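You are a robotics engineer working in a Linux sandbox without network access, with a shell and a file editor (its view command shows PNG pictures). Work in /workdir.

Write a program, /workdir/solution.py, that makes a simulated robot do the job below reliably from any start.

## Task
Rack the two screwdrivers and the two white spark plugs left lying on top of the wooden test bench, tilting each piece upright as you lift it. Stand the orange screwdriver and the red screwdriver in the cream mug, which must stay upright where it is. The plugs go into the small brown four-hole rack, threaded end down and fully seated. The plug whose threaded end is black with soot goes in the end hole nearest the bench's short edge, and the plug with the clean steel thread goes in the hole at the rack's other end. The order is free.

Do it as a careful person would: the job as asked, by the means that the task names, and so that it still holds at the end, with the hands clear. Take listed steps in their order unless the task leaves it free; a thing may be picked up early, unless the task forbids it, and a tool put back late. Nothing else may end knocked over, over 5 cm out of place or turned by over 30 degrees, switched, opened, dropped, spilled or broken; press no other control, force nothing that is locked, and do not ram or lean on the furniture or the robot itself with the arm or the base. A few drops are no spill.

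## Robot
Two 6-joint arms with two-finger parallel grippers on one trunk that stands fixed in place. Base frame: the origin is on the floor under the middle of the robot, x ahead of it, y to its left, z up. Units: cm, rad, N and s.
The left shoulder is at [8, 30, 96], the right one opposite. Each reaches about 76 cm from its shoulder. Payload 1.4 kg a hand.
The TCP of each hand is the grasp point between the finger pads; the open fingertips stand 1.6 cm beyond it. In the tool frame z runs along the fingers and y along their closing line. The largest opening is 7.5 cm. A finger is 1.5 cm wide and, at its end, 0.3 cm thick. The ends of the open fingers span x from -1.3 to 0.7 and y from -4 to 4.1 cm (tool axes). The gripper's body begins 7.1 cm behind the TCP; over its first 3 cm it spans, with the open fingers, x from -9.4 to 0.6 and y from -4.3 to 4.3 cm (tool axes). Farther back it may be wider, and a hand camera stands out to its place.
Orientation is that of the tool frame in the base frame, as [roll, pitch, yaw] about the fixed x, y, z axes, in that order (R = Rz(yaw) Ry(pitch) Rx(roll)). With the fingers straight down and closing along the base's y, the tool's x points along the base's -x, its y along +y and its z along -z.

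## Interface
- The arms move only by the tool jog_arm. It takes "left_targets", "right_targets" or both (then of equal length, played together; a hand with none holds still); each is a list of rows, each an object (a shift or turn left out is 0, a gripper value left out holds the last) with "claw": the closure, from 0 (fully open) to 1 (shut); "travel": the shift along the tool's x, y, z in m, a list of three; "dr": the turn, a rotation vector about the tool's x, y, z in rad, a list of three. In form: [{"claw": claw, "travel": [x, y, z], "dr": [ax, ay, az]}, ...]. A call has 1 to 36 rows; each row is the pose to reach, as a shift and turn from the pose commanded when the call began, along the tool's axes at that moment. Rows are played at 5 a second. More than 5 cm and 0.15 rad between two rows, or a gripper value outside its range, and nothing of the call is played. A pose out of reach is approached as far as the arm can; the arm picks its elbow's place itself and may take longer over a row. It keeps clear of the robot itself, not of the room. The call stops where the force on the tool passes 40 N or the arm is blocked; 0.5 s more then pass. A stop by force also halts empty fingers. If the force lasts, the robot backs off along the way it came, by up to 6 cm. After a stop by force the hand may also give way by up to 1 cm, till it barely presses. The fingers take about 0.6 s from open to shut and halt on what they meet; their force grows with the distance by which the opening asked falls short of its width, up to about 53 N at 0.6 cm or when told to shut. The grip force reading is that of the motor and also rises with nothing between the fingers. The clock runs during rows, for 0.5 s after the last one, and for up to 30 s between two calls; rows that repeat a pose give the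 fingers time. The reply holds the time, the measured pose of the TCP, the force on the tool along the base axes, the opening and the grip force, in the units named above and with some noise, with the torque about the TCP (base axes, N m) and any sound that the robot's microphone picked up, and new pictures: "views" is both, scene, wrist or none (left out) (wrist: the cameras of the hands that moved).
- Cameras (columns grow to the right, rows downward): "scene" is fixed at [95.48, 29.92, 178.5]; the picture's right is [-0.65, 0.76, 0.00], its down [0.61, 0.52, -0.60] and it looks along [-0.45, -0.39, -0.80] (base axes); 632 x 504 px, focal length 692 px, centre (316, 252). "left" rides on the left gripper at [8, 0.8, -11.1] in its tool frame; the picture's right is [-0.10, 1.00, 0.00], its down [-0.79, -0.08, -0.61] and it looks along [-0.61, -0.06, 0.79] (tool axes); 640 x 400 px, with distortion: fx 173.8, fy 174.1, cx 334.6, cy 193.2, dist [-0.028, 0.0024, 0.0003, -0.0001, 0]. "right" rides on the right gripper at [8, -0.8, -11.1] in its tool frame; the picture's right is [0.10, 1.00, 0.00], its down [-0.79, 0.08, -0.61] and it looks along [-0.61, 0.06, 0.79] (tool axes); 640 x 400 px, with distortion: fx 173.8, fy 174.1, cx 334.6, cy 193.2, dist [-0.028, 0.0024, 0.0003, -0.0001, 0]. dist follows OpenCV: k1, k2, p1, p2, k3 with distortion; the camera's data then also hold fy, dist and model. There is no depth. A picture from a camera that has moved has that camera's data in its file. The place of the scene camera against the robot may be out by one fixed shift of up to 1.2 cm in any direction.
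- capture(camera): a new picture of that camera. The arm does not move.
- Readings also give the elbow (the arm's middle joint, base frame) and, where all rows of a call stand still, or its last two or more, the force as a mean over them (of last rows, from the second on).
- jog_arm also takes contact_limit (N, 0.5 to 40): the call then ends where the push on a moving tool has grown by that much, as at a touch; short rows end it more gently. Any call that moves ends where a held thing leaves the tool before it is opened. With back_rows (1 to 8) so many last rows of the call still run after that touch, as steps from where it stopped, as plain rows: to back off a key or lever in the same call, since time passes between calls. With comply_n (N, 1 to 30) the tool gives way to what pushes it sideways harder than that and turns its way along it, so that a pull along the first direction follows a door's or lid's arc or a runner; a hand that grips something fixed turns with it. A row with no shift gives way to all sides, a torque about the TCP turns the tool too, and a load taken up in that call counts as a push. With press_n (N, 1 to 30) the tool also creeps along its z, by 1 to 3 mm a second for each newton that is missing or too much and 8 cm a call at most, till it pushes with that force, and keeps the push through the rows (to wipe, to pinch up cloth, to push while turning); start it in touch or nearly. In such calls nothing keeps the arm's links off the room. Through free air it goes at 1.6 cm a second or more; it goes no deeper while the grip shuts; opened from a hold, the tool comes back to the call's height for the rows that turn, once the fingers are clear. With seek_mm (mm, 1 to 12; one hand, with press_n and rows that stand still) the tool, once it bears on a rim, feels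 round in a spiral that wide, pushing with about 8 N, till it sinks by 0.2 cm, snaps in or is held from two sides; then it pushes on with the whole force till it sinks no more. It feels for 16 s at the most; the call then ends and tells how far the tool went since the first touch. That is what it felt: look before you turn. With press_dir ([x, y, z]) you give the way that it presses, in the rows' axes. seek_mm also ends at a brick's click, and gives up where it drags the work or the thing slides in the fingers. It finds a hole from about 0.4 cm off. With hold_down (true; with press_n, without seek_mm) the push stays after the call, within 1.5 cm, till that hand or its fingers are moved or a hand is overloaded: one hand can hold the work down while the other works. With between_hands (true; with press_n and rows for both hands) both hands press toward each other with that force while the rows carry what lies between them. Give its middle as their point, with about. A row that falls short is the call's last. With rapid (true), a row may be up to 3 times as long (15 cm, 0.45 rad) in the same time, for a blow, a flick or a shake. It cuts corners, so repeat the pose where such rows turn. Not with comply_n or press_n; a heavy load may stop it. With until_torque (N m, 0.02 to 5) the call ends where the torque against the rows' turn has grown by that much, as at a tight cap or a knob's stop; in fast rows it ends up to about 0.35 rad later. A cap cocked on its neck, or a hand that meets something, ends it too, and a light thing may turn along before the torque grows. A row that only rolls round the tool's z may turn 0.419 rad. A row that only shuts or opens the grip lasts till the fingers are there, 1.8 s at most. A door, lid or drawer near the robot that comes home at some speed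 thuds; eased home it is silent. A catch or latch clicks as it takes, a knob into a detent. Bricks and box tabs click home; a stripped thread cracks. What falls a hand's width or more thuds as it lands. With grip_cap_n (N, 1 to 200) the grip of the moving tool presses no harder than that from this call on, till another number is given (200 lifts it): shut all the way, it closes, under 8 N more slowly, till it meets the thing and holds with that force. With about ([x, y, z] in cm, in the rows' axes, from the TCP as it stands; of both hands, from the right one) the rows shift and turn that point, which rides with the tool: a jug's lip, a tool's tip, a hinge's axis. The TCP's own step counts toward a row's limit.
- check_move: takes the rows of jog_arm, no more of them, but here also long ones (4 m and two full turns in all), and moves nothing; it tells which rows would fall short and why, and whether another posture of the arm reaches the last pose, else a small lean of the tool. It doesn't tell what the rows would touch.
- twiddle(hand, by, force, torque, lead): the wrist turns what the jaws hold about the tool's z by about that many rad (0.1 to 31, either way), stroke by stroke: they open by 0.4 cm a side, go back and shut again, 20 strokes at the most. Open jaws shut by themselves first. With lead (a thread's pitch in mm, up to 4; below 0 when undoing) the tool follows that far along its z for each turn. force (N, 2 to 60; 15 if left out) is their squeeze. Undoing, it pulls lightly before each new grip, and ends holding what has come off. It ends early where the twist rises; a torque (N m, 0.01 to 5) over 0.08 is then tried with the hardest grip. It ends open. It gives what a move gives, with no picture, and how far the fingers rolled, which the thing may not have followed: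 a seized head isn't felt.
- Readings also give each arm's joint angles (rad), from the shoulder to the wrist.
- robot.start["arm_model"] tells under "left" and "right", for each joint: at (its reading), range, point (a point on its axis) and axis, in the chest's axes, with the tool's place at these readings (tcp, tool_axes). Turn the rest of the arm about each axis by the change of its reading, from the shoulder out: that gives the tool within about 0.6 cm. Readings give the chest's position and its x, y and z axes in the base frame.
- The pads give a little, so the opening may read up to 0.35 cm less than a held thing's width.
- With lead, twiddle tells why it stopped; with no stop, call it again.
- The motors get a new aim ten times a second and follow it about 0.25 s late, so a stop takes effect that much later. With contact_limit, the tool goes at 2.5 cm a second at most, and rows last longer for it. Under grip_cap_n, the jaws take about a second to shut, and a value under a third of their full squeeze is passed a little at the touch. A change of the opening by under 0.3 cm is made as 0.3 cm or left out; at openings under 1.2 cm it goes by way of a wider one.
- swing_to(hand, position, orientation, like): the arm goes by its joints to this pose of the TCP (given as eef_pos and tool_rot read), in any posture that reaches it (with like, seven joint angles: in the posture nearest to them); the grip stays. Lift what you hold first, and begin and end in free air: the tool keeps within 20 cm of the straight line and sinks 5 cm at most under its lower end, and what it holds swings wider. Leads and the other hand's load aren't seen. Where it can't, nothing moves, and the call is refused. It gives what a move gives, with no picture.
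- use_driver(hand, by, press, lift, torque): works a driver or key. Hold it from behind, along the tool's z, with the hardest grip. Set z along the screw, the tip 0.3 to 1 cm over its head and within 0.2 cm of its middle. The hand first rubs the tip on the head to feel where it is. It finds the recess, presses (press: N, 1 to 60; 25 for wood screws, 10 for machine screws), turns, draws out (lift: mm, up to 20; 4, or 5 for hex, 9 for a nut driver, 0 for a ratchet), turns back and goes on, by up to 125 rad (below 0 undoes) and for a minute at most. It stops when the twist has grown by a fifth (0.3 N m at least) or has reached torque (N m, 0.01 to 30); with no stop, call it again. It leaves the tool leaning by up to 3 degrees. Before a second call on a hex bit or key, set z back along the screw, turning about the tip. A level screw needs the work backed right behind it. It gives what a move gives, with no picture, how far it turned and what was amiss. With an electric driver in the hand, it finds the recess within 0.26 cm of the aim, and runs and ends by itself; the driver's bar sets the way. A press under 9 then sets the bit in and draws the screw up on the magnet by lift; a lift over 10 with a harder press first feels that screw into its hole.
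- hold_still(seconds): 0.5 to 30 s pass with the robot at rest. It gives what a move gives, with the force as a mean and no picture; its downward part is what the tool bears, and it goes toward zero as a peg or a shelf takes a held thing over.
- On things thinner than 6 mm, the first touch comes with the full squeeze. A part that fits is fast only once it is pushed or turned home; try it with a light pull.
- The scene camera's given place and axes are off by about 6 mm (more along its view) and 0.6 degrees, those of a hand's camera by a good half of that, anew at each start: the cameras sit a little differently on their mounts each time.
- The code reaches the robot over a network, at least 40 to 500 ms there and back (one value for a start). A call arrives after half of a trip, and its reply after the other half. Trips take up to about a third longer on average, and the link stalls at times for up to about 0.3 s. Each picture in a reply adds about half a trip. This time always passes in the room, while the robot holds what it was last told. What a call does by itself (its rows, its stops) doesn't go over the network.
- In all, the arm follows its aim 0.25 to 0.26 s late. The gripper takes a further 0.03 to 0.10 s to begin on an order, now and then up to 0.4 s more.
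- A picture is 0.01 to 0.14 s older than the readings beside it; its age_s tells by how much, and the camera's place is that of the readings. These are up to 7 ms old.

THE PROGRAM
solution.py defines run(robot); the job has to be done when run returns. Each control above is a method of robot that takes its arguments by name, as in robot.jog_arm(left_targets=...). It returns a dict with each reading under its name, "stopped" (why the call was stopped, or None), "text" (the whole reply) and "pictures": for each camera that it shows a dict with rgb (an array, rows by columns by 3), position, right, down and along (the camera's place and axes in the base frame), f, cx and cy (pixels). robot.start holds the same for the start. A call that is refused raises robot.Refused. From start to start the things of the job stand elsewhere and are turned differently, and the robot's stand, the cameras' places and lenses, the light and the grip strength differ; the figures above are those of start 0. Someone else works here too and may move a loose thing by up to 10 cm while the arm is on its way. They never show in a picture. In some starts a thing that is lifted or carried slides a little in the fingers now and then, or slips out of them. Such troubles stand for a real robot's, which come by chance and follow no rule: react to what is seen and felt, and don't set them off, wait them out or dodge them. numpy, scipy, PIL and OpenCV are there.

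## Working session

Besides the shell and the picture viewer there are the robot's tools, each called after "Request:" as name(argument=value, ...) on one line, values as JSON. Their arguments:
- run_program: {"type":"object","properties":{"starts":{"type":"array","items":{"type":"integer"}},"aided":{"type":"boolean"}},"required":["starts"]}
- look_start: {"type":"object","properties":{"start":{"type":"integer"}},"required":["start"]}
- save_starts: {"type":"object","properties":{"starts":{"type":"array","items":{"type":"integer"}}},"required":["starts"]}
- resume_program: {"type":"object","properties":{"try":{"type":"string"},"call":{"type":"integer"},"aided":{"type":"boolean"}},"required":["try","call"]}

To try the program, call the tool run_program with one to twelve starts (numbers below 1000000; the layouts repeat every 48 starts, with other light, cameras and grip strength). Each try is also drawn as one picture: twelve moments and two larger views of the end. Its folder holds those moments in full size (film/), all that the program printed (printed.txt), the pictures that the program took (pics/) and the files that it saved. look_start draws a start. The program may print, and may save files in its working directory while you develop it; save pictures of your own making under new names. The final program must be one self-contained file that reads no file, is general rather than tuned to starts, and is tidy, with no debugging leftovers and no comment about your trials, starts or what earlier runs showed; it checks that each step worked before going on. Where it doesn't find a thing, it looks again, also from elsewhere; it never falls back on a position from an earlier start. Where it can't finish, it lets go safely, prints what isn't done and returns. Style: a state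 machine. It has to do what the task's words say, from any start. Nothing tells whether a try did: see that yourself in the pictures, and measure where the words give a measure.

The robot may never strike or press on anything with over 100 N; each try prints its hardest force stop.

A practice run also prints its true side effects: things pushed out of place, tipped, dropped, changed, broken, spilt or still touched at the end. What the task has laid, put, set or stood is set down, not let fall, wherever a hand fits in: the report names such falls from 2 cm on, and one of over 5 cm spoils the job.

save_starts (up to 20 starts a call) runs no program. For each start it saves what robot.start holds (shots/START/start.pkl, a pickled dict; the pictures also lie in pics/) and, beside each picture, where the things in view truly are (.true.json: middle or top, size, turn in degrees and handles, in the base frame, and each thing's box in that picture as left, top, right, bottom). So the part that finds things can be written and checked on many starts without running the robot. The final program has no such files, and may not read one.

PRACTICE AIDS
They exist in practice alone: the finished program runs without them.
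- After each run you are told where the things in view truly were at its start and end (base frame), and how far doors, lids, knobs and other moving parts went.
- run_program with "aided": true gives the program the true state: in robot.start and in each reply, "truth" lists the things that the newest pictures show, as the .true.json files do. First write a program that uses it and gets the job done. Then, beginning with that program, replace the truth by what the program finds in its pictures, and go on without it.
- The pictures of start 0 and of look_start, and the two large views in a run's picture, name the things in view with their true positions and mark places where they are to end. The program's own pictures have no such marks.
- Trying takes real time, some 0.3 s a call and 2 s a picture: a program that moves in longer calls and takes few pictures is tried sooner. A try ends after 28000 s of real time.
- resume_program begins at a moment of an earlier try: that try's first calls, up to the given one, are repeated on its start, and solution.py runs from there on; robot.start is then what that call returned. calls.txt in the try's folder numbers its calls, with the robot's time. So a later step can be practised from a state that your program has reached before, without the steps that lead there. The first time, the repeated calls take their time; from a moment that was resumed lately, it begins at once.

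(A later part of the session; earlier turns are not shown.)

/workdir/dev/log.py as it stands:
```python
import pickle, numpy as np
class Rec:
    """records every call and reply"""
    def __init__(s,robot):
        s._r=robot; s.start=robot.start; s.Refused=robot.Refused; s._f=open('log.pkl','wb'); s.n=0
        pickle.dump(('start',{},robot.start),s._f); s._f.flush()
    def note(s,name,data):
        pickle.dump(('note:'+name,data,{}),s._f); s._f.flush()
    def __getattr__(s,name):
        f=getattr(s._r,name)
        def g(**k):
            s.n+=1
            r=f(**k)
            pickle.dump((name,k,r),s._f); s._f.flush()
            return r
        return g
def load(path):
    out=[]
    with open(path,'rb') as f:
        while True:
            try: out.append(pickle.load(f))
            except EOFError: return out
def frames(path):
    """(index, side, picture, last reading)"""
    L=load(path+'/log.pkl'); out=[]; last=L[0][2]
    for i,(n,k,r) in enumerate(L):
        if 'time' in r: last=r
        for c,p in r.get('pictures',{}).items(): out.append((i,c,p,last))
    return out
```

```bash
cd /workdir/dev; ls; wc -l src/*; cat build.py; cat shim_dev.py
```

```text
__pycache__
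an.py
an1.py
an2.py
an3.py
build.py
cam.py
cams.pkl
col.py
disc.pkl
ds.py
ds2.py
e1.py
ed.py
fing.pkl
fing.py
fing2.py
fing3.py
fingm.pkl
geo.py
held.pkl
jerr.pkl
kin.py
log.py
lying.pkl
m1.png
m2.png
m3.png
meas.pkl
mont.py
o1.txt
o2.txt
o_0.txt
o_1.txt
o_2.txt
o_3.txt
reg.py
shim_dev.py
sol.py
src
src_v1
t1.py
t_bench.py
t_cal.py
t_cal2.py
t_col.py
t_disc.py
t_find.py
t_held.py
t_held2.py
t_held3.py
t_lead.py
t_lead2.py
t_lying.py
t_plan.py
  177 src/1_geometry.py
  343 src/2_calibration.py
  308 src/3_find.py
  367 src/4_plan.py
   96 src/5_arm.py
  188 src/6_bench.py
  389 src/7_job.py
 1868 total
import glob,sys,re
def source(dev=True):
    t=''.join(open(f).read() for f in sorted(glob.glob('/workdir/dev/src/[0-9]_*.py')))
    if not dev: t=''.join(l for l in t.splitlines(True) if not l.rstrip().endswith('# dev'))
    return t.rstrip()+'\n'
open('/workdir/dev/sol.py','w').write(source())
if __name__=='__main__':
    mode=sys.argv[1] if len(sys.argv)>1 else 'none'
    if mode=='final': open('/workdir/solution.py','w').write(source(False))
    elif mode!='none': open('/workdir/solution.py','w').write(source()+'\n\n'+open(f'/workdir/dev/shim_{mode}.py').read())
import sys as _sys, time as _time, traceback as _tb
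_sys.path.insert(0, '/workdir/dev')
from log import Rec as _Rec
np.set_printoptions(suppress=True, linewidth=220, precision=2, legacy='1.25')
_S = {'n': 0, 'rec': None, 'f': None, 't0': _time.process_time()}
def _fmt(a):
    if isinstance(a, (float, np.floating)): return '%.2f' % a
    if isinstance(a, (list, tuple)): return '[' + ' '.join(_fmt(x) for x in a) + ']'
    return str(a)
def note(*a):
    if _S['f'] is None: _S['f'] = open('notes.txt', 'w')
    _S['f'].write('%d ' % (_S['rec'].n if _S['rec'] else 0) + ' '.join(_fmt(x) for x in a) + '\n'); _S['f'].flush()
def snapshot(job, views):
    b = job.bench; ims = []
    for v in views[:2]:
        im = np.ascontiguousarray(np.clip(v.camera.rgb, 0, 255).astype(np.uint8)[..., ::-1]); k = 2
        im = cv2.resize(im, None, fx=k, fy=k, interpolation=cv2.INTER_CUBIC)
        def dots(P, col):
            for p in v.camera.project(P[v.camera.frames(P)]): cv2.circle(im, tuple(np.round(p * k + 0.5).astype(int)), 1, col, -1)
        ring = level(np.linspace(0, 6.283, 16))
        if b.rack is not None:
            for h in carry(b.rack, HOLES): dots(h + SLEEVE_BORE * ring, (255, 255, 0))
        if b.rim is not None:
            dots(b.rim + MUG_RADIUS * ring, (255, 0, 0)); dots(b.rim + np.outer([5, 6, 7], level(b.handle)) - 2 * UP, (255, 0, 0))
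        for p in b.pieces:
            if p.pose is not None: dots(p.shape.outline(p.pose[None], v.camera.eye)[0][0], (255, 0, 255) if p.hole == 0 else (0, 255, 0))
        ims.append(im)
    n = _S['rec'].n
    import os; os.makedirs('snap', exist_ok=True)
    for v, im in zip(views, ims): cv2.imwrite('snap/%03d_%s.jpg' % (n, v.camera.name), im, [cv2.IMWRITE_JPEG_QUALITY, 85])
    _S['rec'].note('state', {'rack': b.rack, 'rim': b.rim, 'handle': b.handle, 'held': b.held and b.held.name, 'hold': job.hold,
        'pieces': [(p.name, p.pose, p.placed) for p in b.pieces], 'wood': job.wood,
        'views': [(v.camera.name, v.camera.pose, v.blockers) for v in views]})
    note('cpu', _time.process_time() - _S['t0'], [(p.name[:3], None if p.pose is None else np.round(p.pose[:3, 3], 1), p.placed) for p in b.pieces])
def run(robot):
    _S['rec'] = _Rec(robot)
    try: Job(_S['rec']).run()
    except Exception: print(_tb.format_exc()[-900:])
```

```bash
cd /workdir/dev; cat src/1_* src/2_*
```

```text
"""Stand two screwdrivers in the mug and seat two spark plugs in their rack.

The joint readings are some degrees off, so the hand cameras first find their true pose against the
bench's wood grain, and a filter learns each arm's errors from that. Every piece is then looked at,
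gripped, tilted upright and lowered into its place. A piece that no hand can both pick up and stand
up with one grip is first laid down where one can. Lengths are in cm, angles in rad, and poses are
4 x 4 matrices in the base frame.
"""
import copy
import itertools
from dataclasses import dataclass
from enum import Enum

import cv2
import numpy as np
from scipy.spatial.transform import Rotation

UP = np.array([0.0, 0.0, 1.0])
BENCH = 86.0
SIDES = ("right", "left")


# ----------------------------------------------------------------------------------------------
# Geometry
# ----------------------------------------------------------------------------------------------

def length(v):
    return np.linalg.norm(v, axis=-1)


def unit(v):
    return v / np.maximum(length(v), 1e-9)[..., None]


def dot(a, b):
    return (a * b).sum(-1)


def level(angle):
    """The horizontal unit vector with that heading."""
    return np.stack([np.cos(angle), np.sin(angle), np.zeros(np.shape(angle))], -1)


def heading(v):
    return np.arctan2(v[..., 1], v[..., 0])


def skew(v):
    return np.cross(np.eye(3), v)


def spin(axis, angle):
    """Rotation matrices about one coordinate axis."""
    i, j = (axis + 1) % 3, (axis + 2) % 3
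    matrix = np.zeros(np.shape(angle) + (3, 3))
    matrix[..., axis, axis] = 1
    matrix[..., i, i] = matrix[..., j, j] = np.cos(angle)
    matrix[..., j, i] = np.sin(angle)
    matrix[..., i, j] = -np.sin(angle)
    return matrix


def turn_of(rotvec):
    return Rotation.from_rotvec(rotvec).as_matrix()


def rotvec_of(matrix):
    return Rotation.from_matrix(matrix).as_rotvec()


def pose_of(rotation, origin):
    pose = np.zeros(np.broadcast_shapes(np.shape(rotation)[:-2], np.shape(origin)[:-1]) + (4, 4))
    pose[..., :3, :3], pose[..., :3, 3], pose[..., 3, 3] = rotation, origin, 1
    return pose


def frame(origin, z, x):
    """The pose with this z axis whose x axis is as near to x as can be."""
    z = unit(z)
    x = unit(x - z * dot(x, z)[..., None])
    return pose_of(np.stack(np.broadcast_arrays(x, np.cross(z, x), z), -1), origin)


def shifted(pose, shift):
    return pose_of(pose[..., :3, :3], pose[..., :3, 3] + shift)


def carry(pose, points):
    """Points given in a pose's frame, in the frame around it."""
    return points @ np.swapaxes(pose[..., :3, :3], -1, -2) + pose[..., None, :3, 3]


def combinations(*choices):
    """One flat array for each list of choices, together holding every combination."""
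    return [grid.ravel() for grid in np.meshgrid(*choices, indexing="ij")]


def climb(score, start, spread, rounds=10, count=120):
    """Maximise a batched score by drawing ever closer around the best draws."""
    rng = np.random.default_rng(0)
    best, root = np.array(start, float), np.diag(np.array(spread, float))
    for _ in range(rounds):
        draws = best + rng.normal(size=(count, len(best))) @ root.T
        draws[0] = best
        elite = draws[np.argsort(-score(draws))[:count // 8]]
        scatter = (elite - best).T @ (elite - best) / len(elite)
        root = np.linalg.cholesky(0.8 * scatter + 0.15 * root @ root.T)
        best = elite.mean(0)
    return best, float(score(best[None])[0])


# ----------------------------------------------------------------------------------------------
# Arm kinematics
# ----------------------------------------------------------------------------------------------

MIRROR = {"right": 1, "left": -1}
ARM_BASE = {"right": np.array([6.0, -30.0, 96.0]), "left": np.array([6.0, 30.0, 96.0])}
SHOULDER, UPPER_ARM, FOREARM, ELBOW_BEND, WRIST_LINK = 2.0, 26.4, 25.224, 0.2402, 7.4
WRIST_TO_TCP = np.array([4.4, 0.0, 16.64])
JOINT_LOW = np.array([-2.583, -1.536, 0.035, -1.536, 0.035, -2.059])
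JOINT_HIGH = np.array([3.019, 2.059, 3.054, 1.536, 3.107, 2.059])
FULL_OPENING, REACH = 7.5, 78.5


def chain(side, q):
    """The tool pose for joint angles, with a point on each joint's axis and its direction."""
    m = MIRROR[side]
    q = np.moveaxis(np.asarray(q, float), -1, 0)
    swivel = spin(2, m * q[0])
    shoulder = ARM_BASE[side] + SHOULDER * swivel[..., 0]
    elbow = shoulder + UPPER_ARM * (swivel @ spin(1, q[1]))[..., 2]
    knuckle = elbow + FOREARM * (swivel @ spin(1, q[1] + q[2] - ELBOW_BEND))[..., 2]
    link = swivel @ spin(1, q[1] + q[2] + q[3])
    wrist = knuckle + WRIST_LINK * link[..., 2]
    tool = link @ spin(0, m * (q[4] - np.pi / 2)) @ spin(2, m * q[5])
    base = np.broadcast_to(ARM_BASE[side], wrist.shape)
    pitch = swivel[..., 1]
    points = np.stack([base, shoulder, elbow, knuckle, wrist, wrist], -2)
    axes = np.stack([m * swivel[..., 2], pitch, pitch, pitch, m * link[..., 0], m * tool[..., 2]], -2)
    return pose_of(tool, wrist + tool @ WRIST_TO_TCP), points, axes


def solve(side, pose):
    """Elbow-up joint angles for tool poses; out of reach, the elbow comes out straight."""
    m = MIRROR[side]
    wrist = pose[..., :3, 3] - pose[..., :3, :3] @ WRIST_TO_TCP - ARM_BASE[side]
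    swivel = heading(wrist)
    tool = spin(2, -swivel) @ pose[..., :3, :3]
    pitch = (np.arctan2(tool[..., 0, 2], tool[..., 2, 2]) + np.pi / 4) % (2 * np.pi) - np.pi / 4
    hand = spin(1, -pitch) @ tool
    out = length(wrist[..., :2]) - SHOULDER - WRIST_LINK * np.sin(pitch)
    rise = wrist[..., 2] - WRIST_LINK * np.cos(pitch)
    span = (out ** 2 + rise ** 2 - UPPER_ARM ** 2 - FOREARM ** 2) / (2 * UPPER_ARM * FOREARM)
    fold = np.arccos(np.clip(span, -1, 1))
    shoulder = np.arctan2(out, rise) - np.arctan2(FOREARM * np.sin(fold), UPPER_ARM + FOREARM * np.cos(fold))
    elbow = fold + ELBOW_BEND
    swing = np.pi / 2 - m * np.arcsin(np.clip(tool[..., 1, 2], -1, 1))
    roll = m * np.arctan2(-hand[..., 0, 1], hand[..., 0, 0])
    return np.stack([m * swivel, shoulder, elbow, pitch - shoulder - elbow, swing, roll], -1)


def joint_margin(q):
    """How far the joints are from their stops and the elbow from being straight."""
    stops = np.minimum(q - JOINT_LOW, JOINT_HIGH - q).min(-1)
    return np.minimum(stops, 0.5 * (q[..., 2] - ELBOW_BEND - 0.16))


def joint_load(side, q):
    """The weight's torque on each joint, as a share of the most that joint bears."""
    tool, points, axes = chain(side, q)
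    hand = carry(tool, np.array([[-4.2, 0.0, -9.0]]))
    masses = np.concatenate([points[..., 2:5, :], hand], -2)
    weights = np.array([1.05, 0.85, 0.4, 0.7]) * (np.arange(4) >= np.arange(6)[:, None] - 2)
    moment = weights @ masses - weights.sum(1)[:, None] * points
    return dot(axes, np.cross(moment, -UP)) / np.array([1.0, 100.0, 60.0, 15.0, 10.0, 10.0])


# ----------------------------------------------------------------------------------------------
# Cameras and their calibration
# ----------------------------------------------------------------------------------------------

class Camera:
    """A picture with the lens and the pose it was taken from."""

    def __init__(self, name, picture):
        self.name, self.rgb = name, np.asarray(picture["rgb"])[..., :3].astype(np.float32)
        self.pose = frame(np.array(picture["position"], float), np.array(picture["along"], float),
                          np.array(picture["right"], float))
        self.focal = np.array([picture["f"], picture.get("fy", picture["f"])], float)
        self.centre = np.array([picture["cx"], picture["cy"]], float)
        self.distortion = np.array(picture.get("dist", np.zeros(5)), float)

    @property
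    def eye(self):
        return self.pose[:3, 3]

    def at(self, pose):
        moved = copy.copy(self)
        moved.pose = pose
        return moved

    def distort(self, flat):
        k1, k2, p1, p2, k3 = self.distortion
        r2 = dot(flat, flat)[..., None]
        tangential = np.array([p2, p1])
        return flat * (1 + r2 * (k1 + r2 * (k2 + r2 * k3)) + 2 * dot(flat, tangential)[..., None]) + r2 * tangential

    def project(self, points):
        local = (points - self.eye) @ self.pose[:3, :3]
        flat = np.clip(local[..., :2] / np.maximum(local[..., 2:], 1e-3), -3, 3)
        return self.distort(flat) * self.focal + self.centre

    def rays(self, pixels):
        seen = (np.asarray(pixels, float) - self.centre) / self.focal
        flat = seen
        for _ in range(8):
            flat = flat + seen - self.distort(flat)
        return np.concatenate([flat, np.ones_like(flat[..., :1])], -1) @ self.pose[:3, :3].T

    def on_plane(self, pixels, height):
        rays = self.rays(pixels)
        return self.eye + rays * (height - self.eye[2]) / np.minimum(rays[..., 2:], -1e-3)

    def frames(self, points):
        """Which points fall within the picture."""
        pixels = self.project(points)
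        inside = ((pixels > 1) & (pixels < np.array(self.rgb.shape[1::-1]) - 2)).all(-1)
        return inside & (unit(points - self.eye) @ self.pose[:3, 2] > 0.4)

    def shows(self, points):
        """Which points fall within the picture and well clear of the camera's own hand."""
        across, down = np.moveaxis((self.project(points) - self.centre) / self.focal, -1, 0)
        hand = (down > -0.2) & (np.abs(across) < np.minimum(0.55 + 0.9 * down, 0.85))
        return self.frames(points) & ~(hand & (self.name != "scene"))


def blur(image, sigma):
    return cv2.GaussianBlur(image, (0, 0), sigma)


def sample(image, pixels):
    """Image values at (column, row) positions of any array shape."""
    flat = np.asarray(pixels, np.float32).reshape(-1, 2)
    padded = np.resize(flat, (-(-len(flat) // 1024), 1024, 2))
    values = cv2.remap(image, padded, None, cv2.INTER_LINEAR)
    return values.reshape((-1,) + image.shape[2:])[:len(flat)].reshape(np.shape(pixels)[:-1] + image.shape[2:])


CELL = 0.2
GRID = np.stack(combinations(np.arange(30, 100, CELL), np.arange(-55, 40, CELL), [BENCH]), -1)
GRID = GRID.reshape(round(70 / CELL), -1, 3)
GRAIN_BANDS = ((0.8, 3.0), (0.4, 1.5), (0.17, 0.8))
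GRAIN_WEIGHTS = np.array([(0.6, 1.0), (1.0, 0.8), (1.0, 0.3)])


def cell_of(points):
    """The (column, row) of places in images laid over GRID."""
    return (points[..., 1::-1] - GRID[0, 0, 1::-1]) / CELL


def grain(camera):
    """The wood's pattern in brightness and hue, and its weight, over GRID; from coarse to fine."""
    pixels = camera.project(GRID)
    distance = length(GRID - camera.eye)
    depth = (GRID - camera.eye) @ camera.pose[:3, 2]
    footprint = distance * np.abs(depth) / (camera.eye[2] - BENCH) / camera.focal[0] + 1e-6
    soften = np.clip(CELL / footprint / 3 - 0.3, 0, 1)[..., None].astype(np.float32)
    top = sample(camera.rgb, pixels) * (1 - soften) + sample(blur(camera.rgb, 1.3), pixels) * soften
    logs = np.log(top + 4)
    light, smooth = logs.mean(2), blur(logs, 1.0)
    warm, yellow = smooth[..., 0] - smooth[..., 1], smooth[..., 1] - smooth[..., 2]
    wood = camera.shows(GRID) & (top.max(2) < 250) & (smooth.mean(2) > 3.6)
    wood &= (warm > 0.08) & (warm < 0.5) & (yellow > 0.08) & (yellow < 0.65)
    edges = np.hypot(*np.gradient(blur(light, 0.8))) > 0.075
    wood &= cv2.dilate(edges.astype(np.uint8), np.ones((5, 5))) == 0
    wood = cv2.morphologyEx(wood.astype(np.uint8), cv2.MORPH_OPEN, np.ones((7, 7)))
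    wood = cv2.erode(wood, np.ones((3, 3))).astype(np.float32)
    channels = np.dstack([light, logs[..., 0] - logs[..., 2]])

    def mean(values, width):
        return blur(values * wood[..., None], width / CELL) / (blur(wood, width / CELL)[..., None] + 1e-4)

    layers = []
    for fine, coarse in GRAIN_BANDS:
        band = (mean(channels, fine) - mean(channels, coarse)) * wood[..., None]
        band = np.clip(band / np.sqrt(mean(band * band, 2.5 * coarse) + 0.004 ** 2), -2.5, 2.5)
        weight = wood * np.clip(1.5 - footprint / (3.5 * fine), 0, 1)
        layers.append(np.dstack([band, weight]).astype(np.float32))
    return layers


def nudged(pose, step):
    """Camera poses after a small turn about the eye and a shift, both along the base axes."""
    return pose_of(turn_of(step[..., :3]) @ pose[..., :3, :3], pose[..., :3, 3] + step[..., 3:])


def nudge_between(start, end):
    return np.concatenate([rotvec_of(end[..., :3, :3] @ start[:3, :3].T), end[..., :3, 3] - start[:3, 3]], -1)


class BenchMap:
    """The wood grain as the scene camera shows it; hand cameras find their pose against it."""

    def __init__(self, camera):
        self.camera = camera
        self.layers = []
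        for layer in grain(camera):
            inner = cv2.erode((layer[..., 2] > 0).astype(np.uint8), np.ones((3, 3)))[..., None]
            slopes = np.dstack(np.gradient(layer[..., :2], CELL, axis=(0, 1))) * inner
            self.layers.append((layer, slopes.astype(np.float32)))
        self.place(camera.pose)

    def place(self, scene_pose):
        """Take a better pose of the scene camera into account."""
        corners = GRID[[0, 0, -1, -1], [0, -1, 0, -1]]
        cells = cell_of(self.camera.on_plane(self.camera.at(scene_pose).project(corners), BENCH))
        self.warp = cv2.getPerspectiveTransform(corners[:, :2].astype(np.float32), cells.astype(np.float32))
        self.eye = scene_pose[:3, 3]

    def compare(self, band, patch, poses, with_scene=False):
        """For each pose: the correlation, its significance and the normal equations for a nudge."""
        rays, seen, weight, share = patch
        rays = rays @ np.swapaxes(poses[:, :3, :3], 1, 2)
        rays *= (BENCH - poses[:, None, 2:3, 3]) / np.minimum(rays[..., 2:], -0.3)
        points = poses[:, None, :3, 3] + rays
        cells = cv2.perspectiveTransform(np.ascontiguousarray(points[..., :2]), self.warp)
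        known, slopes = (sample(image, cells) for image in self.layers[band])
        weight = (weight * known[..., 2] * share)[..., None] * GRAIN_WEIGHTS[band]
        known = known[..., :2]
        match = (weight * seen * known).sum((1, 2)) / np.sqrt(
            (weight * seen ** 2).sum((1, 2)) * (weight * known ** 2).sum((1, 2)) + 1e-9)

        def sensitivity(ray):
            gx, gy = slopes[..., :2], slopes[..., 2:]
            gz = -(gx * ray[..., 0:1] + gy * ray[..., 1:2]) / np.minimum(ray[..., 2:], -1e-3)
            slope = np.stack([gx, gy, gz], -1)
            return np.concatenate([np.cross(ray[:, :, None], slope), slope], -1).reshape(len(poses), -1, 6)

        jacobian = sensitivity(rays)
        if with_scene:
            jacobian = np.concatenate([jacobian, -sensitivity(points - self.eye)], -1)
        gain = np.clip(match, 0.3, 1)[:, None, None]
        error = (seen - gain * known).reshape(len(poses), -1, 1)
        weighted = jacobian * (weight.reshape(error.shape) / (1 + error ** 2 / 4))
        information = 0.8 * gain * np.swapaxes(weighted, 1, 2) @ jacobian
        return match, match * np.sqrt(weight.sum((1, 2))), information, (weighted * error).sum(1)

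    @staticmethod
    def patch(camera, layers, band, count):
        """Some of the wood that a camera sees: its rays, pattern, weights and independent share."""
        values = layers[band].reshape(-1, 3)
        usable = np.flatnonzero(values[:, 2] > 0.2)
        if len(usable) < 400:
            return None
        chosen = np.random.default_rng(0).choice(usable, min(count, len(usable)), replace=False)
        rays = (GRID.reshape(-1, 3)[chosen] - camera.eye) @ camera.pose[:3, :3]
        share = len(usable) * (CELL / (5 * GRAIN_BANDS[band][0])) ** 2 / len(chosen)
        return rays, values[chosen, :2], values[chosen, 2], share

    def locate(self, camera, covariance):
        """The pose that fits a picture and what it tells of both cameras' nudges; None if none fits."""
        prior = np.linalg.inv(covariance)
        lost = np.trace(covariance[:3, :3]) > 0.03 ** 2
        steps = np.random.default_rng(1).multivariate_normal(np.zeros(6), covariance, 60 if lost else 8)
        steps[0] = 0
        poses = nudged(camera.pose, steps)
        layers, laid_from = grain(camera), camera
        for band, count, keep in ((0, 500, 14), (1, 1500, 4), (2, 4000, 1), (2, 8000, 1))[0 if lost else 1:]:
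            if lost and len(poses) == 1:
                laid_from = camera.at(poses[0])
                layers = grain(laid_from)
            patch = self.patch(laid_from, layers, band, count)
            if patch is None:
                return None
            for _ in range(8):
                _, significance, information, pull = self.compare(band, patch, poses)
                off = nudge_between(camera.pose, poses)
                poses = nudged(poses, np.linalg.solve(information + prior, (pull - off @ prior)[..., None])[..., 0])
            poses = poses[np.argsort(dot(off @ prior, off) - significance * np.abs(significance))[:keep]]
        match, significance, information, pull = self.compare(2, patch, poses, with_scene=True)
        self.last = (match[0], significance[0])  # dev
        if match[0] < 0.42 or significance[0] < 6:
            return None
        return poses[0], information[0], pull[0]


FINGER_BACK = np.array([(0.56, 4.06, 1.48), (0.55, 4.13, 1.17), (0.54, 4.33, 0.15), (0.53, 4.50, -0.88),
                        (0.51, 4.89, -1.91), (0.50, 5.35, -2.94), (0.49, 5.80, -3.97), (0.47, 6.24, -4.99)])
FINGER_BELLY = np.array([(-0.86, 3.86, 1.48), (-1.19, 3.86, 1.07), (-2.00, 3.86, 0.25), (-2.67, 3.86, -0.78),
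                         (-3.36, 3.86, -1.81), (-3.99, 3.86, -2.83)])


def finger_shift(camera, light):
    """How far a hand camera sits from its stated place, told by the outline of the open fingers.

    The camera's pose is in the tool frame, and light is the log brightness with the bench behind.
    """
    def contrast(shifts):
        total = 0
        for mirror, (edge, outward) in itertools.product((1, -1), ((FINGER_BACK, 1), (FINGER_BELLY, -1))):
            corners = camera.project(edge * [1, mirror, 1] - shifts[:, None])
            steps = np.diff(corners, axis=1)
            normals = unit(steps)[..., ::-1] * [1, -1] * mirror * outward
            for part in (0.17, 0.5, 0.83):
                pixels = corners[:, :-1] + part * steps
                total = total + (sample(image, pixels + normals) - sample(image, pixels - normals)).sum(1)
        return total

    shift = np.zeros(3)
    for sigma, spread in ((2.0, 0.4), (0.7, 0.1)):
        image = blur(light, sigma)
        shift, _ = climb(contrast, shift, [spread] * 3, count=240)
    return shift


class Calibration:
    """A Kalman filter for the scene camera's pose and for what the arms' readings leave out."""

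    PARTS = {"offset": [0.03] * 6, "sag": [0.012] * 6, "play": [0.003] * 6,
             "camera turn": [0.006] * 3, "camera shift": [0.35] * 3, "base shift": [0.15] * 3}
    SCENE_SPREAD = [0.008] * 3 + [1.0] * 3
    PICTURE_NOISE = np.diag([0.001] * 3 + [0.04] * 3 + [0.0] * 6) ** 2

    def __init__(self, scene, mounts):
        self.map, self.mounts = BenchMap(scene), mounts
        spread, self.index = list(self.SCENE_SPREAD), {}
        for side, (part, sigmas) in itertools.product(SIDES, self.PARTS.items()):
            self.index[side, part] = np.arange(len(sigmas)) + len(spread)
            spread += sigmas
        self.state, self.covariance = np.zeros(len(spread)), np.diag(spread) ** 2
        self.seen_at = {side: np.zeros(6) for side in SIDES}

    def part(self, side, name):
        return self.state[self.index[side, name]]

    def scene_pose(self):
        return nudged(self.map.camera.pose, self.state[:6])

    def freeze_scene(self):
        """Keep the scene camera's pose from now on, so that places once measured stay valid."""
        self.absorb(np.eye(6, len(self.state)), np.diag(1e4 / np.diag(self.covariance)[:6]), np.zeros(6))

    def play_left(self, side, q):
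        """The share of the joints' play that still holds this far from the last picture."""
        return np.exp(-length(q - self.seen_at[side]) / 0.8)

    def joint_error(self, side, q):
        return (self.part(side, "offset") + self.part(side, "sag") * joint_load(side, q)
                + self.part(side, "play") * self.play_left(side, q)[..., None])

    def chain(self, side, q):
        """The true chain of an arm whose joints read q."""
        tool, points, axes = chain(side, q + self.joint_error(side, q))
        shift = self.part(side, "base shift")
        return shifted(tool, shift), points + shift, axes

    def joints(self, side, pose):
        """What the joints read when the tool truly has this pose."""
        true = solve(side, shifted(pose, -self.part(side, "base shift")))
        q = true - self.joint_error(side, true - self.part(side, "offset"))
        return np.where(true[..., 2:3] > ELBOW_BEND + 0.1, q, true)

    def camera_pose(self, side, q):
        """A hand camera's true pose, and how a change of the state would nudge it."""
        tool, points, axes = self.chain(side, q)
        mount = np.concatenate([self.part(side, "camera turn"), self.part(side, "camera shift")])
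        pose = tool @ nudged(self.mounts[side], mount)
        joints = np.hstack([axes, np.cross(axes, pose[:3, 3] - points)]).T
        turned, nothing = tool[:3, :3], np.zeros((3, 3))
        effects = {"offset": joints, "sag": joints * joint_load(side, q), "play": joints,
                   "camera turn": np.vstack([turned, nothing]), "camera shift": np.vstack([nothing, turned]),
                   "base shift": np.vstack([nothing, np.eye(3)])}
        jacobian = np.zeros((6, len(self.state)))
        for part, effect in effects.items():
            jacobian[:, self.index[side, part]] = effect
        return pose, jacobian

    def absorb(self, jacobian, information, pull):
        spread = self.covariance @ jacobian.T
        gain = spread @ np.linalg.inv(np.eye(len(pull)) + information @ jacobian @ spread)
        self.state = self.state + gain @ pull
        self.covariance = self.covariance - gain @ information @ spread.T
        self.covariance = (self.covariance + self.covariance.T) / 2

    def see_fingers(self, cameras):
        side = cameras[0].name
        light = np.mean([np.log(camera.rgb[..., 0] + 20) for camera in cameras], 0)
        shift = finger_shift(cameras[0].at(self.mounts[side]), light)
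        jacobian = np.zeros((3, len(self.state)))
        jacobian[:, self.index[side, "camera shift"]] = np.eye(3)
        jacobian[:, self.index[side, "camera turn"]] = skew(self.mounts[side][:3, 3] + UP)
        information = np.eye(3) / 0.05 ** 2
        self.absorb(jacobian, information, information @ (shift - jacobian @ self.state))

    def see_bench(self, camera, q):
        """Learn from a hand camera's picture taken at readings q; tells whether the grain matched."""
        side = camera.name
        play, kept = self.index[side, "play"], self.play_left(side, q)
        self.state[play] *= kept
        self.covariance[play] *= kept
        self.covariance[:, play] *= kept
        self.covariance[play, play] += (1 - kept ** 2) * np.square(self.PARTS["play"])
        self.seen_at[side] = q
        expected, jacobian = self.camera_pose(side, q)
        doubt = jacobian @ self.covariance @ jacobian.T + self.PICTURE_NOISE[:6, :6] + self.covariance[:6, :6]
        found = self.map.locate(camera.at(expected), 2 * doubt)
        if found is None:
            return False
        pose, information, pull = found
        off = nudge_between(expected, pose)
        self.innovation = off  # dev
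        if off @ np.linalg.solve(doubt, off) > 30:
            self.covariance[play, play] += 0.012 ** 2
        pull = pull + information[:, :6] @ off
        soften = np.linalg.inv(np.eye(12) + information @ self.PICTURE_NOISE)
        self.absorb(np.vstack([jacobian, np.eye(6, len(self.state))]), soften @ information, soften @ pull)
        self.map.place(self.scene_pose())
        return True
```

```bash
cd /workdir/dev; cat src/3_*
```

```text
# ----------------------------------------------------------------------------------------------
# Finding things in pictures
# ----------------------------------------------------------------------------------------------

RED, ORANGE, WHITE, METAL, CREAM = range(5)


def ramp(value, none, full):
    return np.clip((value - none) / (full - none), 0, 1)


def wood_colour(cameras):
    """The bench top's colour as this camera renders it, from pictures whose pose is known."""
    middle = GRID[75:225:3, 150:350:3]
    colours = np.concatenate([sample(camera.rgb, camera.project(middle))[camera.shows(middle)]
                              for camera in cameras])
    return np.median(colours, 0)


class View:
    """A placed camera's picture, read against the wood's colour, and the spheres that may block it."""

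    def __init__(self, camera, wood):
        self.camera, self.blockers = camera, np.zeros((0, 4))
        self.shade = (camera.rgb / wood.mean()).astype(np.float32)
        self.light = np.log(self.shade.mean(2) + 0.1)
        red, green, blue = np.moveaxis(np.log((blur(camera.rgb, 0.6) + 8) / (wood + 8)), -1, 0)
        warm, yellow = red - green, green - blue
        pale = -(warm + yellow) / np.log((wood[0] + 8) / (wood[2] + 8))
        self.looks = np.dstack([
            ramp(warm, 0.2, 0.5) * ramp(yellow, 0.05, -0.1),
            ramp(warm, 0.08, 0.24) * ramp(yellow, -0.06, 0.08) * ramp(red, -0.7, -0.3),
            ramp(pale, 0.3, 0.6) * ramp(blue, 0.35, 0.8),
            ramp(pale, 0.15, 0.55),
            ramp(warm, -0.04, -0.14) * ramp(blue, -0.4, 0.1)]).astype(np.float32)

    def behind(self, spheres):
        """This view with more in the way; what lies right at the camera is the camera itself."""
        view = copy.copy(self)
        view.blockers = np.r_[self.blockers, spheres[length(spheres[:, :3] - self.camera.eye) > spheres[:, 3] + 3.5]]
        return view

    def pixel_size(self, points):
        return length(points - self.camera.eye) / self.camera.focal[0]

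    def clear(self, points):
        """Which of these points the camera can see."""
        sight = points - self.camera.eye
        centres = self.blockers[:, :3] - self.camera.eye
        along = np.minimum(unit(sight) @ centres.T, length(sight)[..., None])
        miss = dot(centres, centres) - 2 * along * (unit(sight) @ centres.T) + along ** 2
        return self.camera.frames(points) & (miss > self.blockers[:, 3] ** 2).all(-1)


class Shape:
    """A round thing along z from its lower end: parts of (from, to, radius, radius, look, weight)."""

    def __init__(self, parts, step):
        self.parts, self.colour = parts, max(parts, key=lambda part: part[5])[4]
        limbs, ends = [], []
        for i, (low, high, first, last, look, weight) in enumerate(parts):
            count = max(2, round((high - low) / step))
            for share, side in itertools.product((np.arange(count) + 0.5) / count, (-1, 1)):
                radius = first + share * (last - first)
                limbs.append((low + share * (high - low), radius, radius, side * np.pi / 2, 0, look, weight, i))
            below = parts[i - 1][3] if i else 0
            above = parts[i + 1][2] if i + 1 < len(parts) else 0
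            for height, radius, other, outward in ((low, first, below, -1), (high, last, above, 1)):
                for angle in (-0.6, 0, 0.6) if other < radius or look == WHITE else ():
                    ends.append((height, radius, other, angle, outward, look, weight, i))
        self.height, self.radius, self.other, self.angle, self.outward, look, self.weight, part = np.array(limbs + ends).T
        self.look, self.in_part = look.astype(int), part == np.arange(len(parts))[:, None]

    def outline(self, poses, eye):
        """Points on the edges that an eye sees, and the directions that lead out of each part there."""
        axis = poses[:, None, :3, 2]
        centres = poses[:, None, :3, 3] + self.height[:, None] * axis
        toward = unit(eye - centres)
        tilt = dot(toward, axis)
        side = unit(np.cross(axis, toward))
        facing = tilt * self.outward > 0
        radius = np.where(facing, self.radius, np.maximum(self.radius, self.other))
        front = np.where(facing & (self.other == 0), -1, 1) * np.cos(self.angle)
        points = centres + radius[..., None] * (front[..., None] * np.cross(side, axis)
                                                + np.sin(self.angle)[:, None] * side)
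        lengthwise = self.outward[:, None] * unit(axis - tilt[..., None] * toward)
        return points, np.where(self.outward[:, None] == 0, np.sign(self.angle)[:, None] * side, lengthwise)

    def evidence(self, view, poses, reach):
        """For each pose and edge point: how the looks change across it, and how sharp an edge it is."""
        points, normals = self.outline(poses, view.camera.eye)
        reach = np.maximum(reach, 1.1 * view.pixel_size(points))
        inner = view.camera.project(points - normals * np.minimum(reach, self.radius)[..., None])
        outer = view.camera.project(points + normals * reach[..., None])
        looks = (sample(view.looks, inner) - sample(view.looks, outer))[:, np.arange(len(self.look)), self.look]
        return looks, np.log1p(length(sample(view.shade, inner) - sample(view.shade, outer)) / 0.2)

    def visible(self, view, pose):
        """The edge points' shares of the whole outline, 0 for those that are hidden."""
        return self.weight / self.weight.sum() * view.clear(self.outline(pose[None], view.camera.eye)[0][0])

    def quality(self, view, pose, seen):
        """How well all the parts stand out: about 1 for the thing itself; what is hidden counts as 0.6."""
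        clues = self.evidence(view, pose[None], 0.3)[0][0] + 0.4 * self.evidence(view, pose[None], 0.0)[1][0]
        shares = self.in_part @ seen
        parts = self.in_part @ (seen * clues) / np.maximum(shares, 1e-6)
        return 0.6 * np.exp(np.log(np.maximum(parts, 0.05) / 0.6) @ shares)


PLUG = Shape([(0.1, 2.0, 0.69, 0.69, METAL, 1.0), (2.0, 3.0, 0.95, 0.95, METAL, 1.0), (3.0, 4.0, 1.15, 1.15, METAL, 0.6),
              (4.0, 7.3, 0.69, 0.48, WHITE, 1.3), (7.3, 8.25, 0.26, 0.26, METAL, 0.5)], 0.5)
DRIVERS = {look: Shape([(0.0, 6.8, 0.25, 0.3, METAL, 0.9), (6.8, 16.75, 1.4, 1.4, look, 1.0)], 1.1)
           for look in (RED, ORANGE)}
MUG_RADIUS, MUG_HEIGHT, MUG_BORE, MUG_FLOOR = 3.9, 9.5, 3.5, 1.0
HANDLE_ARC = np.array([(5.2, -1.5), (6.3, -2.1), (7.1, -3.3), (7.2, -4.6), (6.8, -5.9), (5.8, -6.8)])


def varied(pose, pivot, steps):
    """A thing's pose after shifts along its own axes and tilts about a point on its z axis."""
    turns = turn_of(np.c_[steps[:, 3:], np.zeros(len(steps))])
    return pose @ pose_of(turns, steps[:, :3] + pivot * (UP - turns[..., 2]))


def fit(shape, views, pose, pivot, spread, reaches=(0.4, 0.0), trust=0.02):
    """The pose near this one that the views bear out best, and its quality."""
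    spread = np.array(spread, float)
    free = np.flatnonzero(spread)
    views = [(view, shape.visible(view, pose)) for view in views if view.pixel_size(pose[:3, 3]) < 0.3]
    views = [(view, seen) for view, seen in views if seen.sum() > 0.25]
    if not views:
        return pose, 0.0

    def poses_for(draws):
        return varied(pose, pivot, draws @ np.diag(spread)[free])

    def score(draws):
        total = -trust * dot(draws, draws)
        for view, weight in views:
            looks, edges = shape.evidence(view, poses_for(draws), reach)
            total = total + (looks * (2.0 if reach else 0.5) + edges) @ weight
        return total

    best = np.zeros(len(free))
    for stage, reach in enumerate(reaches):
        best, _ = climb(score, best, np.full(len(free), 0.3 if stage else 1.0), rounds=7, count=96)
    found = poses_for(best[None])[0]
    quality = sum(shape.quality(view, found, seen) * seen.sum() for view, seen in views)
    return found, quality / max(sum(seen.sum() for _, seen in views), 0.55)


def fit_held(shape, views, pose, pivot):
    """The pose of a piece between the fingers, which may have slid along them or along itself."""
    spread = np.array([0.6, 0.05, 0.6, 0.01, 0.03])
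    views = [(view, shape.visible(view, pose) * (1 + np.abs(shape.outward))) for view in views]

    def score(draws, reach=0.0):
        total = -0.02 * dot(draws, draws)
        for view, weight in views:
            looks, edges = shape.evidence(view, varied(pose, pivot, draws * spread), reach)
            total = total + (looks * (shape.look == shape.colour) + edges) @ weight
        return total

    slides = np.stack(combinations(np.linspace(-3.6, 3.6, 25), [0], np.linspace(-3.6, 3.6, 37), [0], [0]), -1)
    best, _ = climb(score, slides[score(slides, 0.15).argmax()], [0.3, 1.0, 0.2, 1.0, 0.7], rounds=7, count=96)
    return varied(pose, pivot, best[None] * spread)[0]


def search(shape, view, poses, count):
    """The few of many poses that a view bears out best, no two of them alike."""
    if not len(poses):
        return []
    scores = shape.evidence(view, poses, 0.6)[0] @ shape.weight
    ends = carry(poses, np.outer([0, shape.parts[-1][1]], UP))
    chosen = []
    while len(chosen) < count and scores.max() > 0.1 * shape.weight.sum():
        best = np.argmax(scores)
        chosen.append(poses[best])
        scores[length(ends - ends[best]).max(1) < 4] = 0
    return chosen


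def rim_evidence(view, centres, inside, outside):
    """How much brighter a level rim is than what lies within and without, at points all round it."""
    outward = level(np.linspace(0, 2 * np.pi, 20, endpoint=False))
    middle = centres[..., None, :] + outward * (inside + outside) / 2
    normal = unit(np.cross(np.cross(UP, outward), view.camera.eye - middle))
    normal *= np.sign(dot(normal, outward))[..., None] * 1.1 * view.pixel_size(middle)[..., None]
    half = outward * (outside - inside) / 2

    def step(edge, across):
        return (sample(view.light, view.camera.project(edge - across))
                - sample(view.light, view.camera.project(edge + across)))

    return step(middle - half, -normal), step(middle + half, normal), middle


SLEEVE_BORE, SLEEVE_RADIUS, HOLE_PITCH = 1.2, 1.8, 5.0
HOLE_FLOOR, SLEEVE_TOP = BENCH + 1.2, BENCH + 3.6
HOLES = np.outer(np.arange(4) * HOLE_PITCH, [1.0, 0.0, 0.0])


def sleeve_evidence(view, centres):
    within, without, points = rim_evidence(view, centres, SLEEVE_BORE, SLEEVE_RADIUS)
    return np.tanh(within) + 0.3 * np.tanh(without), points


def mug_evidence(view, centres):
    within, without, points = rim_evidence(view, centres, MUG_BORE, MUG_RADIUS)
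    pale = sample(view.looks, view.camera.project(points))[..., CREAM]
    return (np.tanh(within / 0.25) + np.tanh(without / 0.25)) * (0.15 + 0.35 * pale), points


def fit_rims(evidence, views, centres_for, spread):
    """The parameters for which the views best bear out some rims, and how clear the faintest is (0 to 1)."""
    start = np.zeros(len(spread))
    seen = np.array([view.clear(evidence(view, centres_for(start[None]))[1]) for view in views])

    def scores(draws):
        return (np.array([evidence(view, centres_for(draws))[0] for view in views]) * seen).mean(-1)

    if seen.mean((1, 2, 3)).max() < 0.2:
        return start, 0.0
    best, _ = climb(lambda draws: scores(draws).sum((0, 2)), start, spread, rounds=9, count=96)
    return best, (scores(best[None]) / np.maximum(seen.mean(-1), 0.5)).max(0).min()


def fit_rack(views, rack):
    """Refine the rack's pose: its origin is the mouth of the hole nearest the robot's end of the bench."""
    def poses_for(draws):
        return rack @ pose_of(spin(2, draws[:, 2]), draws * [1, 1, 0])

    best, quality = fit_rims(sleeve_evidence, views, lambda draws: carry(poses_for(draws), HOLES), [0.4, 0.4, 0.016])
    return poses_for(best[None])[0], quality


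def fit_mug(views, rim, spread=0.6):
    """Refine the place of the middle of the mug's rim."""
    best, quality = fit_rims(mug_evidence, views, lambda draws: rim + (draws @ np.eye(2, 3))[:, None], [spread] * 2)
    return rim + best @ np.eye(2, 3), quality


def search_rack(view):
    centres = GRID[::2, ::2] + (SLEEVE_TOP - BENCH) * UP
    seen = view.camera.shows(centres)
    scores = np.zeros(seen.shape, np.float32)
    scores[seen] = sleeve_evidence(view, centres[seen])[0].mean(-1)
    scores = cv2.dilate(scores, np.ones((2, 2)))
    best = (-np.inf, None)
    for turn in np.radians(np.arange(-30, 31, 2)):
        row = np.array([sample(scores, cell_of(centres + hole * HOLE_PITCH * level(turn)) / 2) for hole in range(4)])
        total = row.mean(0) + row.min(0)
        if total.max() > best[0]:
            best = (total.max(), frame(centres.reshape(-1, 3)[total.argmax()], UP, level(turn)))
    return best[1]


def search_mug(view, centres):
    """The one of these places that looks most like the middle of the mug's rim."""
    around, down = combinations([-0.8, 0.0, 0.8], [1.5, 4.0, 6.5])
    wall = centres[:, None] + MUG_RADIUS * level(heading(view.camera.eye - centres)[:, None] + around) - down[:, None] * UP
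    cream = sample(view.looks, view.camera.project(wall))[..., CREAM].mean(1) * view.camera.frames(centres)
    likely = cream >= 0.3 * cream.max()
    return centres[likely][(mug_evidence(view, centres[likely])[0].mean(-1) * (0.5 + cream[likely])).argmax()]


def colour_spots(view, look, height, size):
    """The places at that height where the view shows most of a colour, in a patch of about that size."""
    places = GRID[::2, ::2] + (height - BENCH) * UP
    strength = blur(sample(view.looks[..., look], view.camera.project(places)) * view.camera.frames(places),
                    size / (2 * CELL))
    peaks = (strength == cv2.dilate(strength, np.ones((5, 5)))) & (strength > 0.06)
    spots = places[peaks][np.argsort(-strength[peaks])]
    return spots[view.clear(spots) & (view.pixel_size(spots) < 0.26)]


def handle_points(rim, turn):
    return rim + HANDLE_ARC[:, :1] * level(turn)[..., None, :] + HANDLE_ARC[:, 1:] * UP


def handle_heading(views, rim):
    """Which way the mug's handle points."""
    turns = np.radians(np.arange(0, 360, 8))
    body = rim - np.outer([1.5, 4.0, 6.5], UP)
    total = np.zeros(len(turns))
    for view in views:
        points = [handle_points(rim, turns + aside) for aside in (0, -0.35, 0.35)]
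        sight = unit(points[0] - view.camera.eye)
        apart = (length(np.cross(sight[..., None, :], body - view.camera.eye)) > MUG_RADIUS + 0.4).all(-1)
        on, left, right = (sample(view.looks, view.camera.project(p))[..., CREAM] for p in points)
        total += ((on - 0.25 * (left + right) - 0.35) * apart * view.clear(points[0])).sum(1)
    return turns[np.argmax(total + 0.5 * (np.roll(total, 1) + np.roll(total, -1)))]


def thread_shade(view, pose):
    """How bright a plug's thread is beside its hexagon and insulator; None where it cannot be seen."""
    shades = []
    for low, high, radius in ((0.4, 1.5, 0.45), (2.2, 3.9, 0.6), (4.6, 6.2, 0.35)):
        heights, across = combinations(np.linspace(low, high, 6), np.linspace(-radius, radius, 7))
        points = carry(pose, np.outer(heights, UP))
        toward = unit(view.camera.eye - points)
        side = unit(np.cross(pose[:3, 2], toward))
        points += across[:, None] * side + radius * np.cross(side, pose[:3, 2])
        if view.clear(points).mean() < 0.8 or abs(toward[0] @ pose[:3, 2]) > 0.8:
            return None
        shades.append(np.log(sample(view.shade, view.camera.project(points))[:, 1].mean() + 0.02))
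    return shades[0] - (shades[1] + shades[2]) / 2
```

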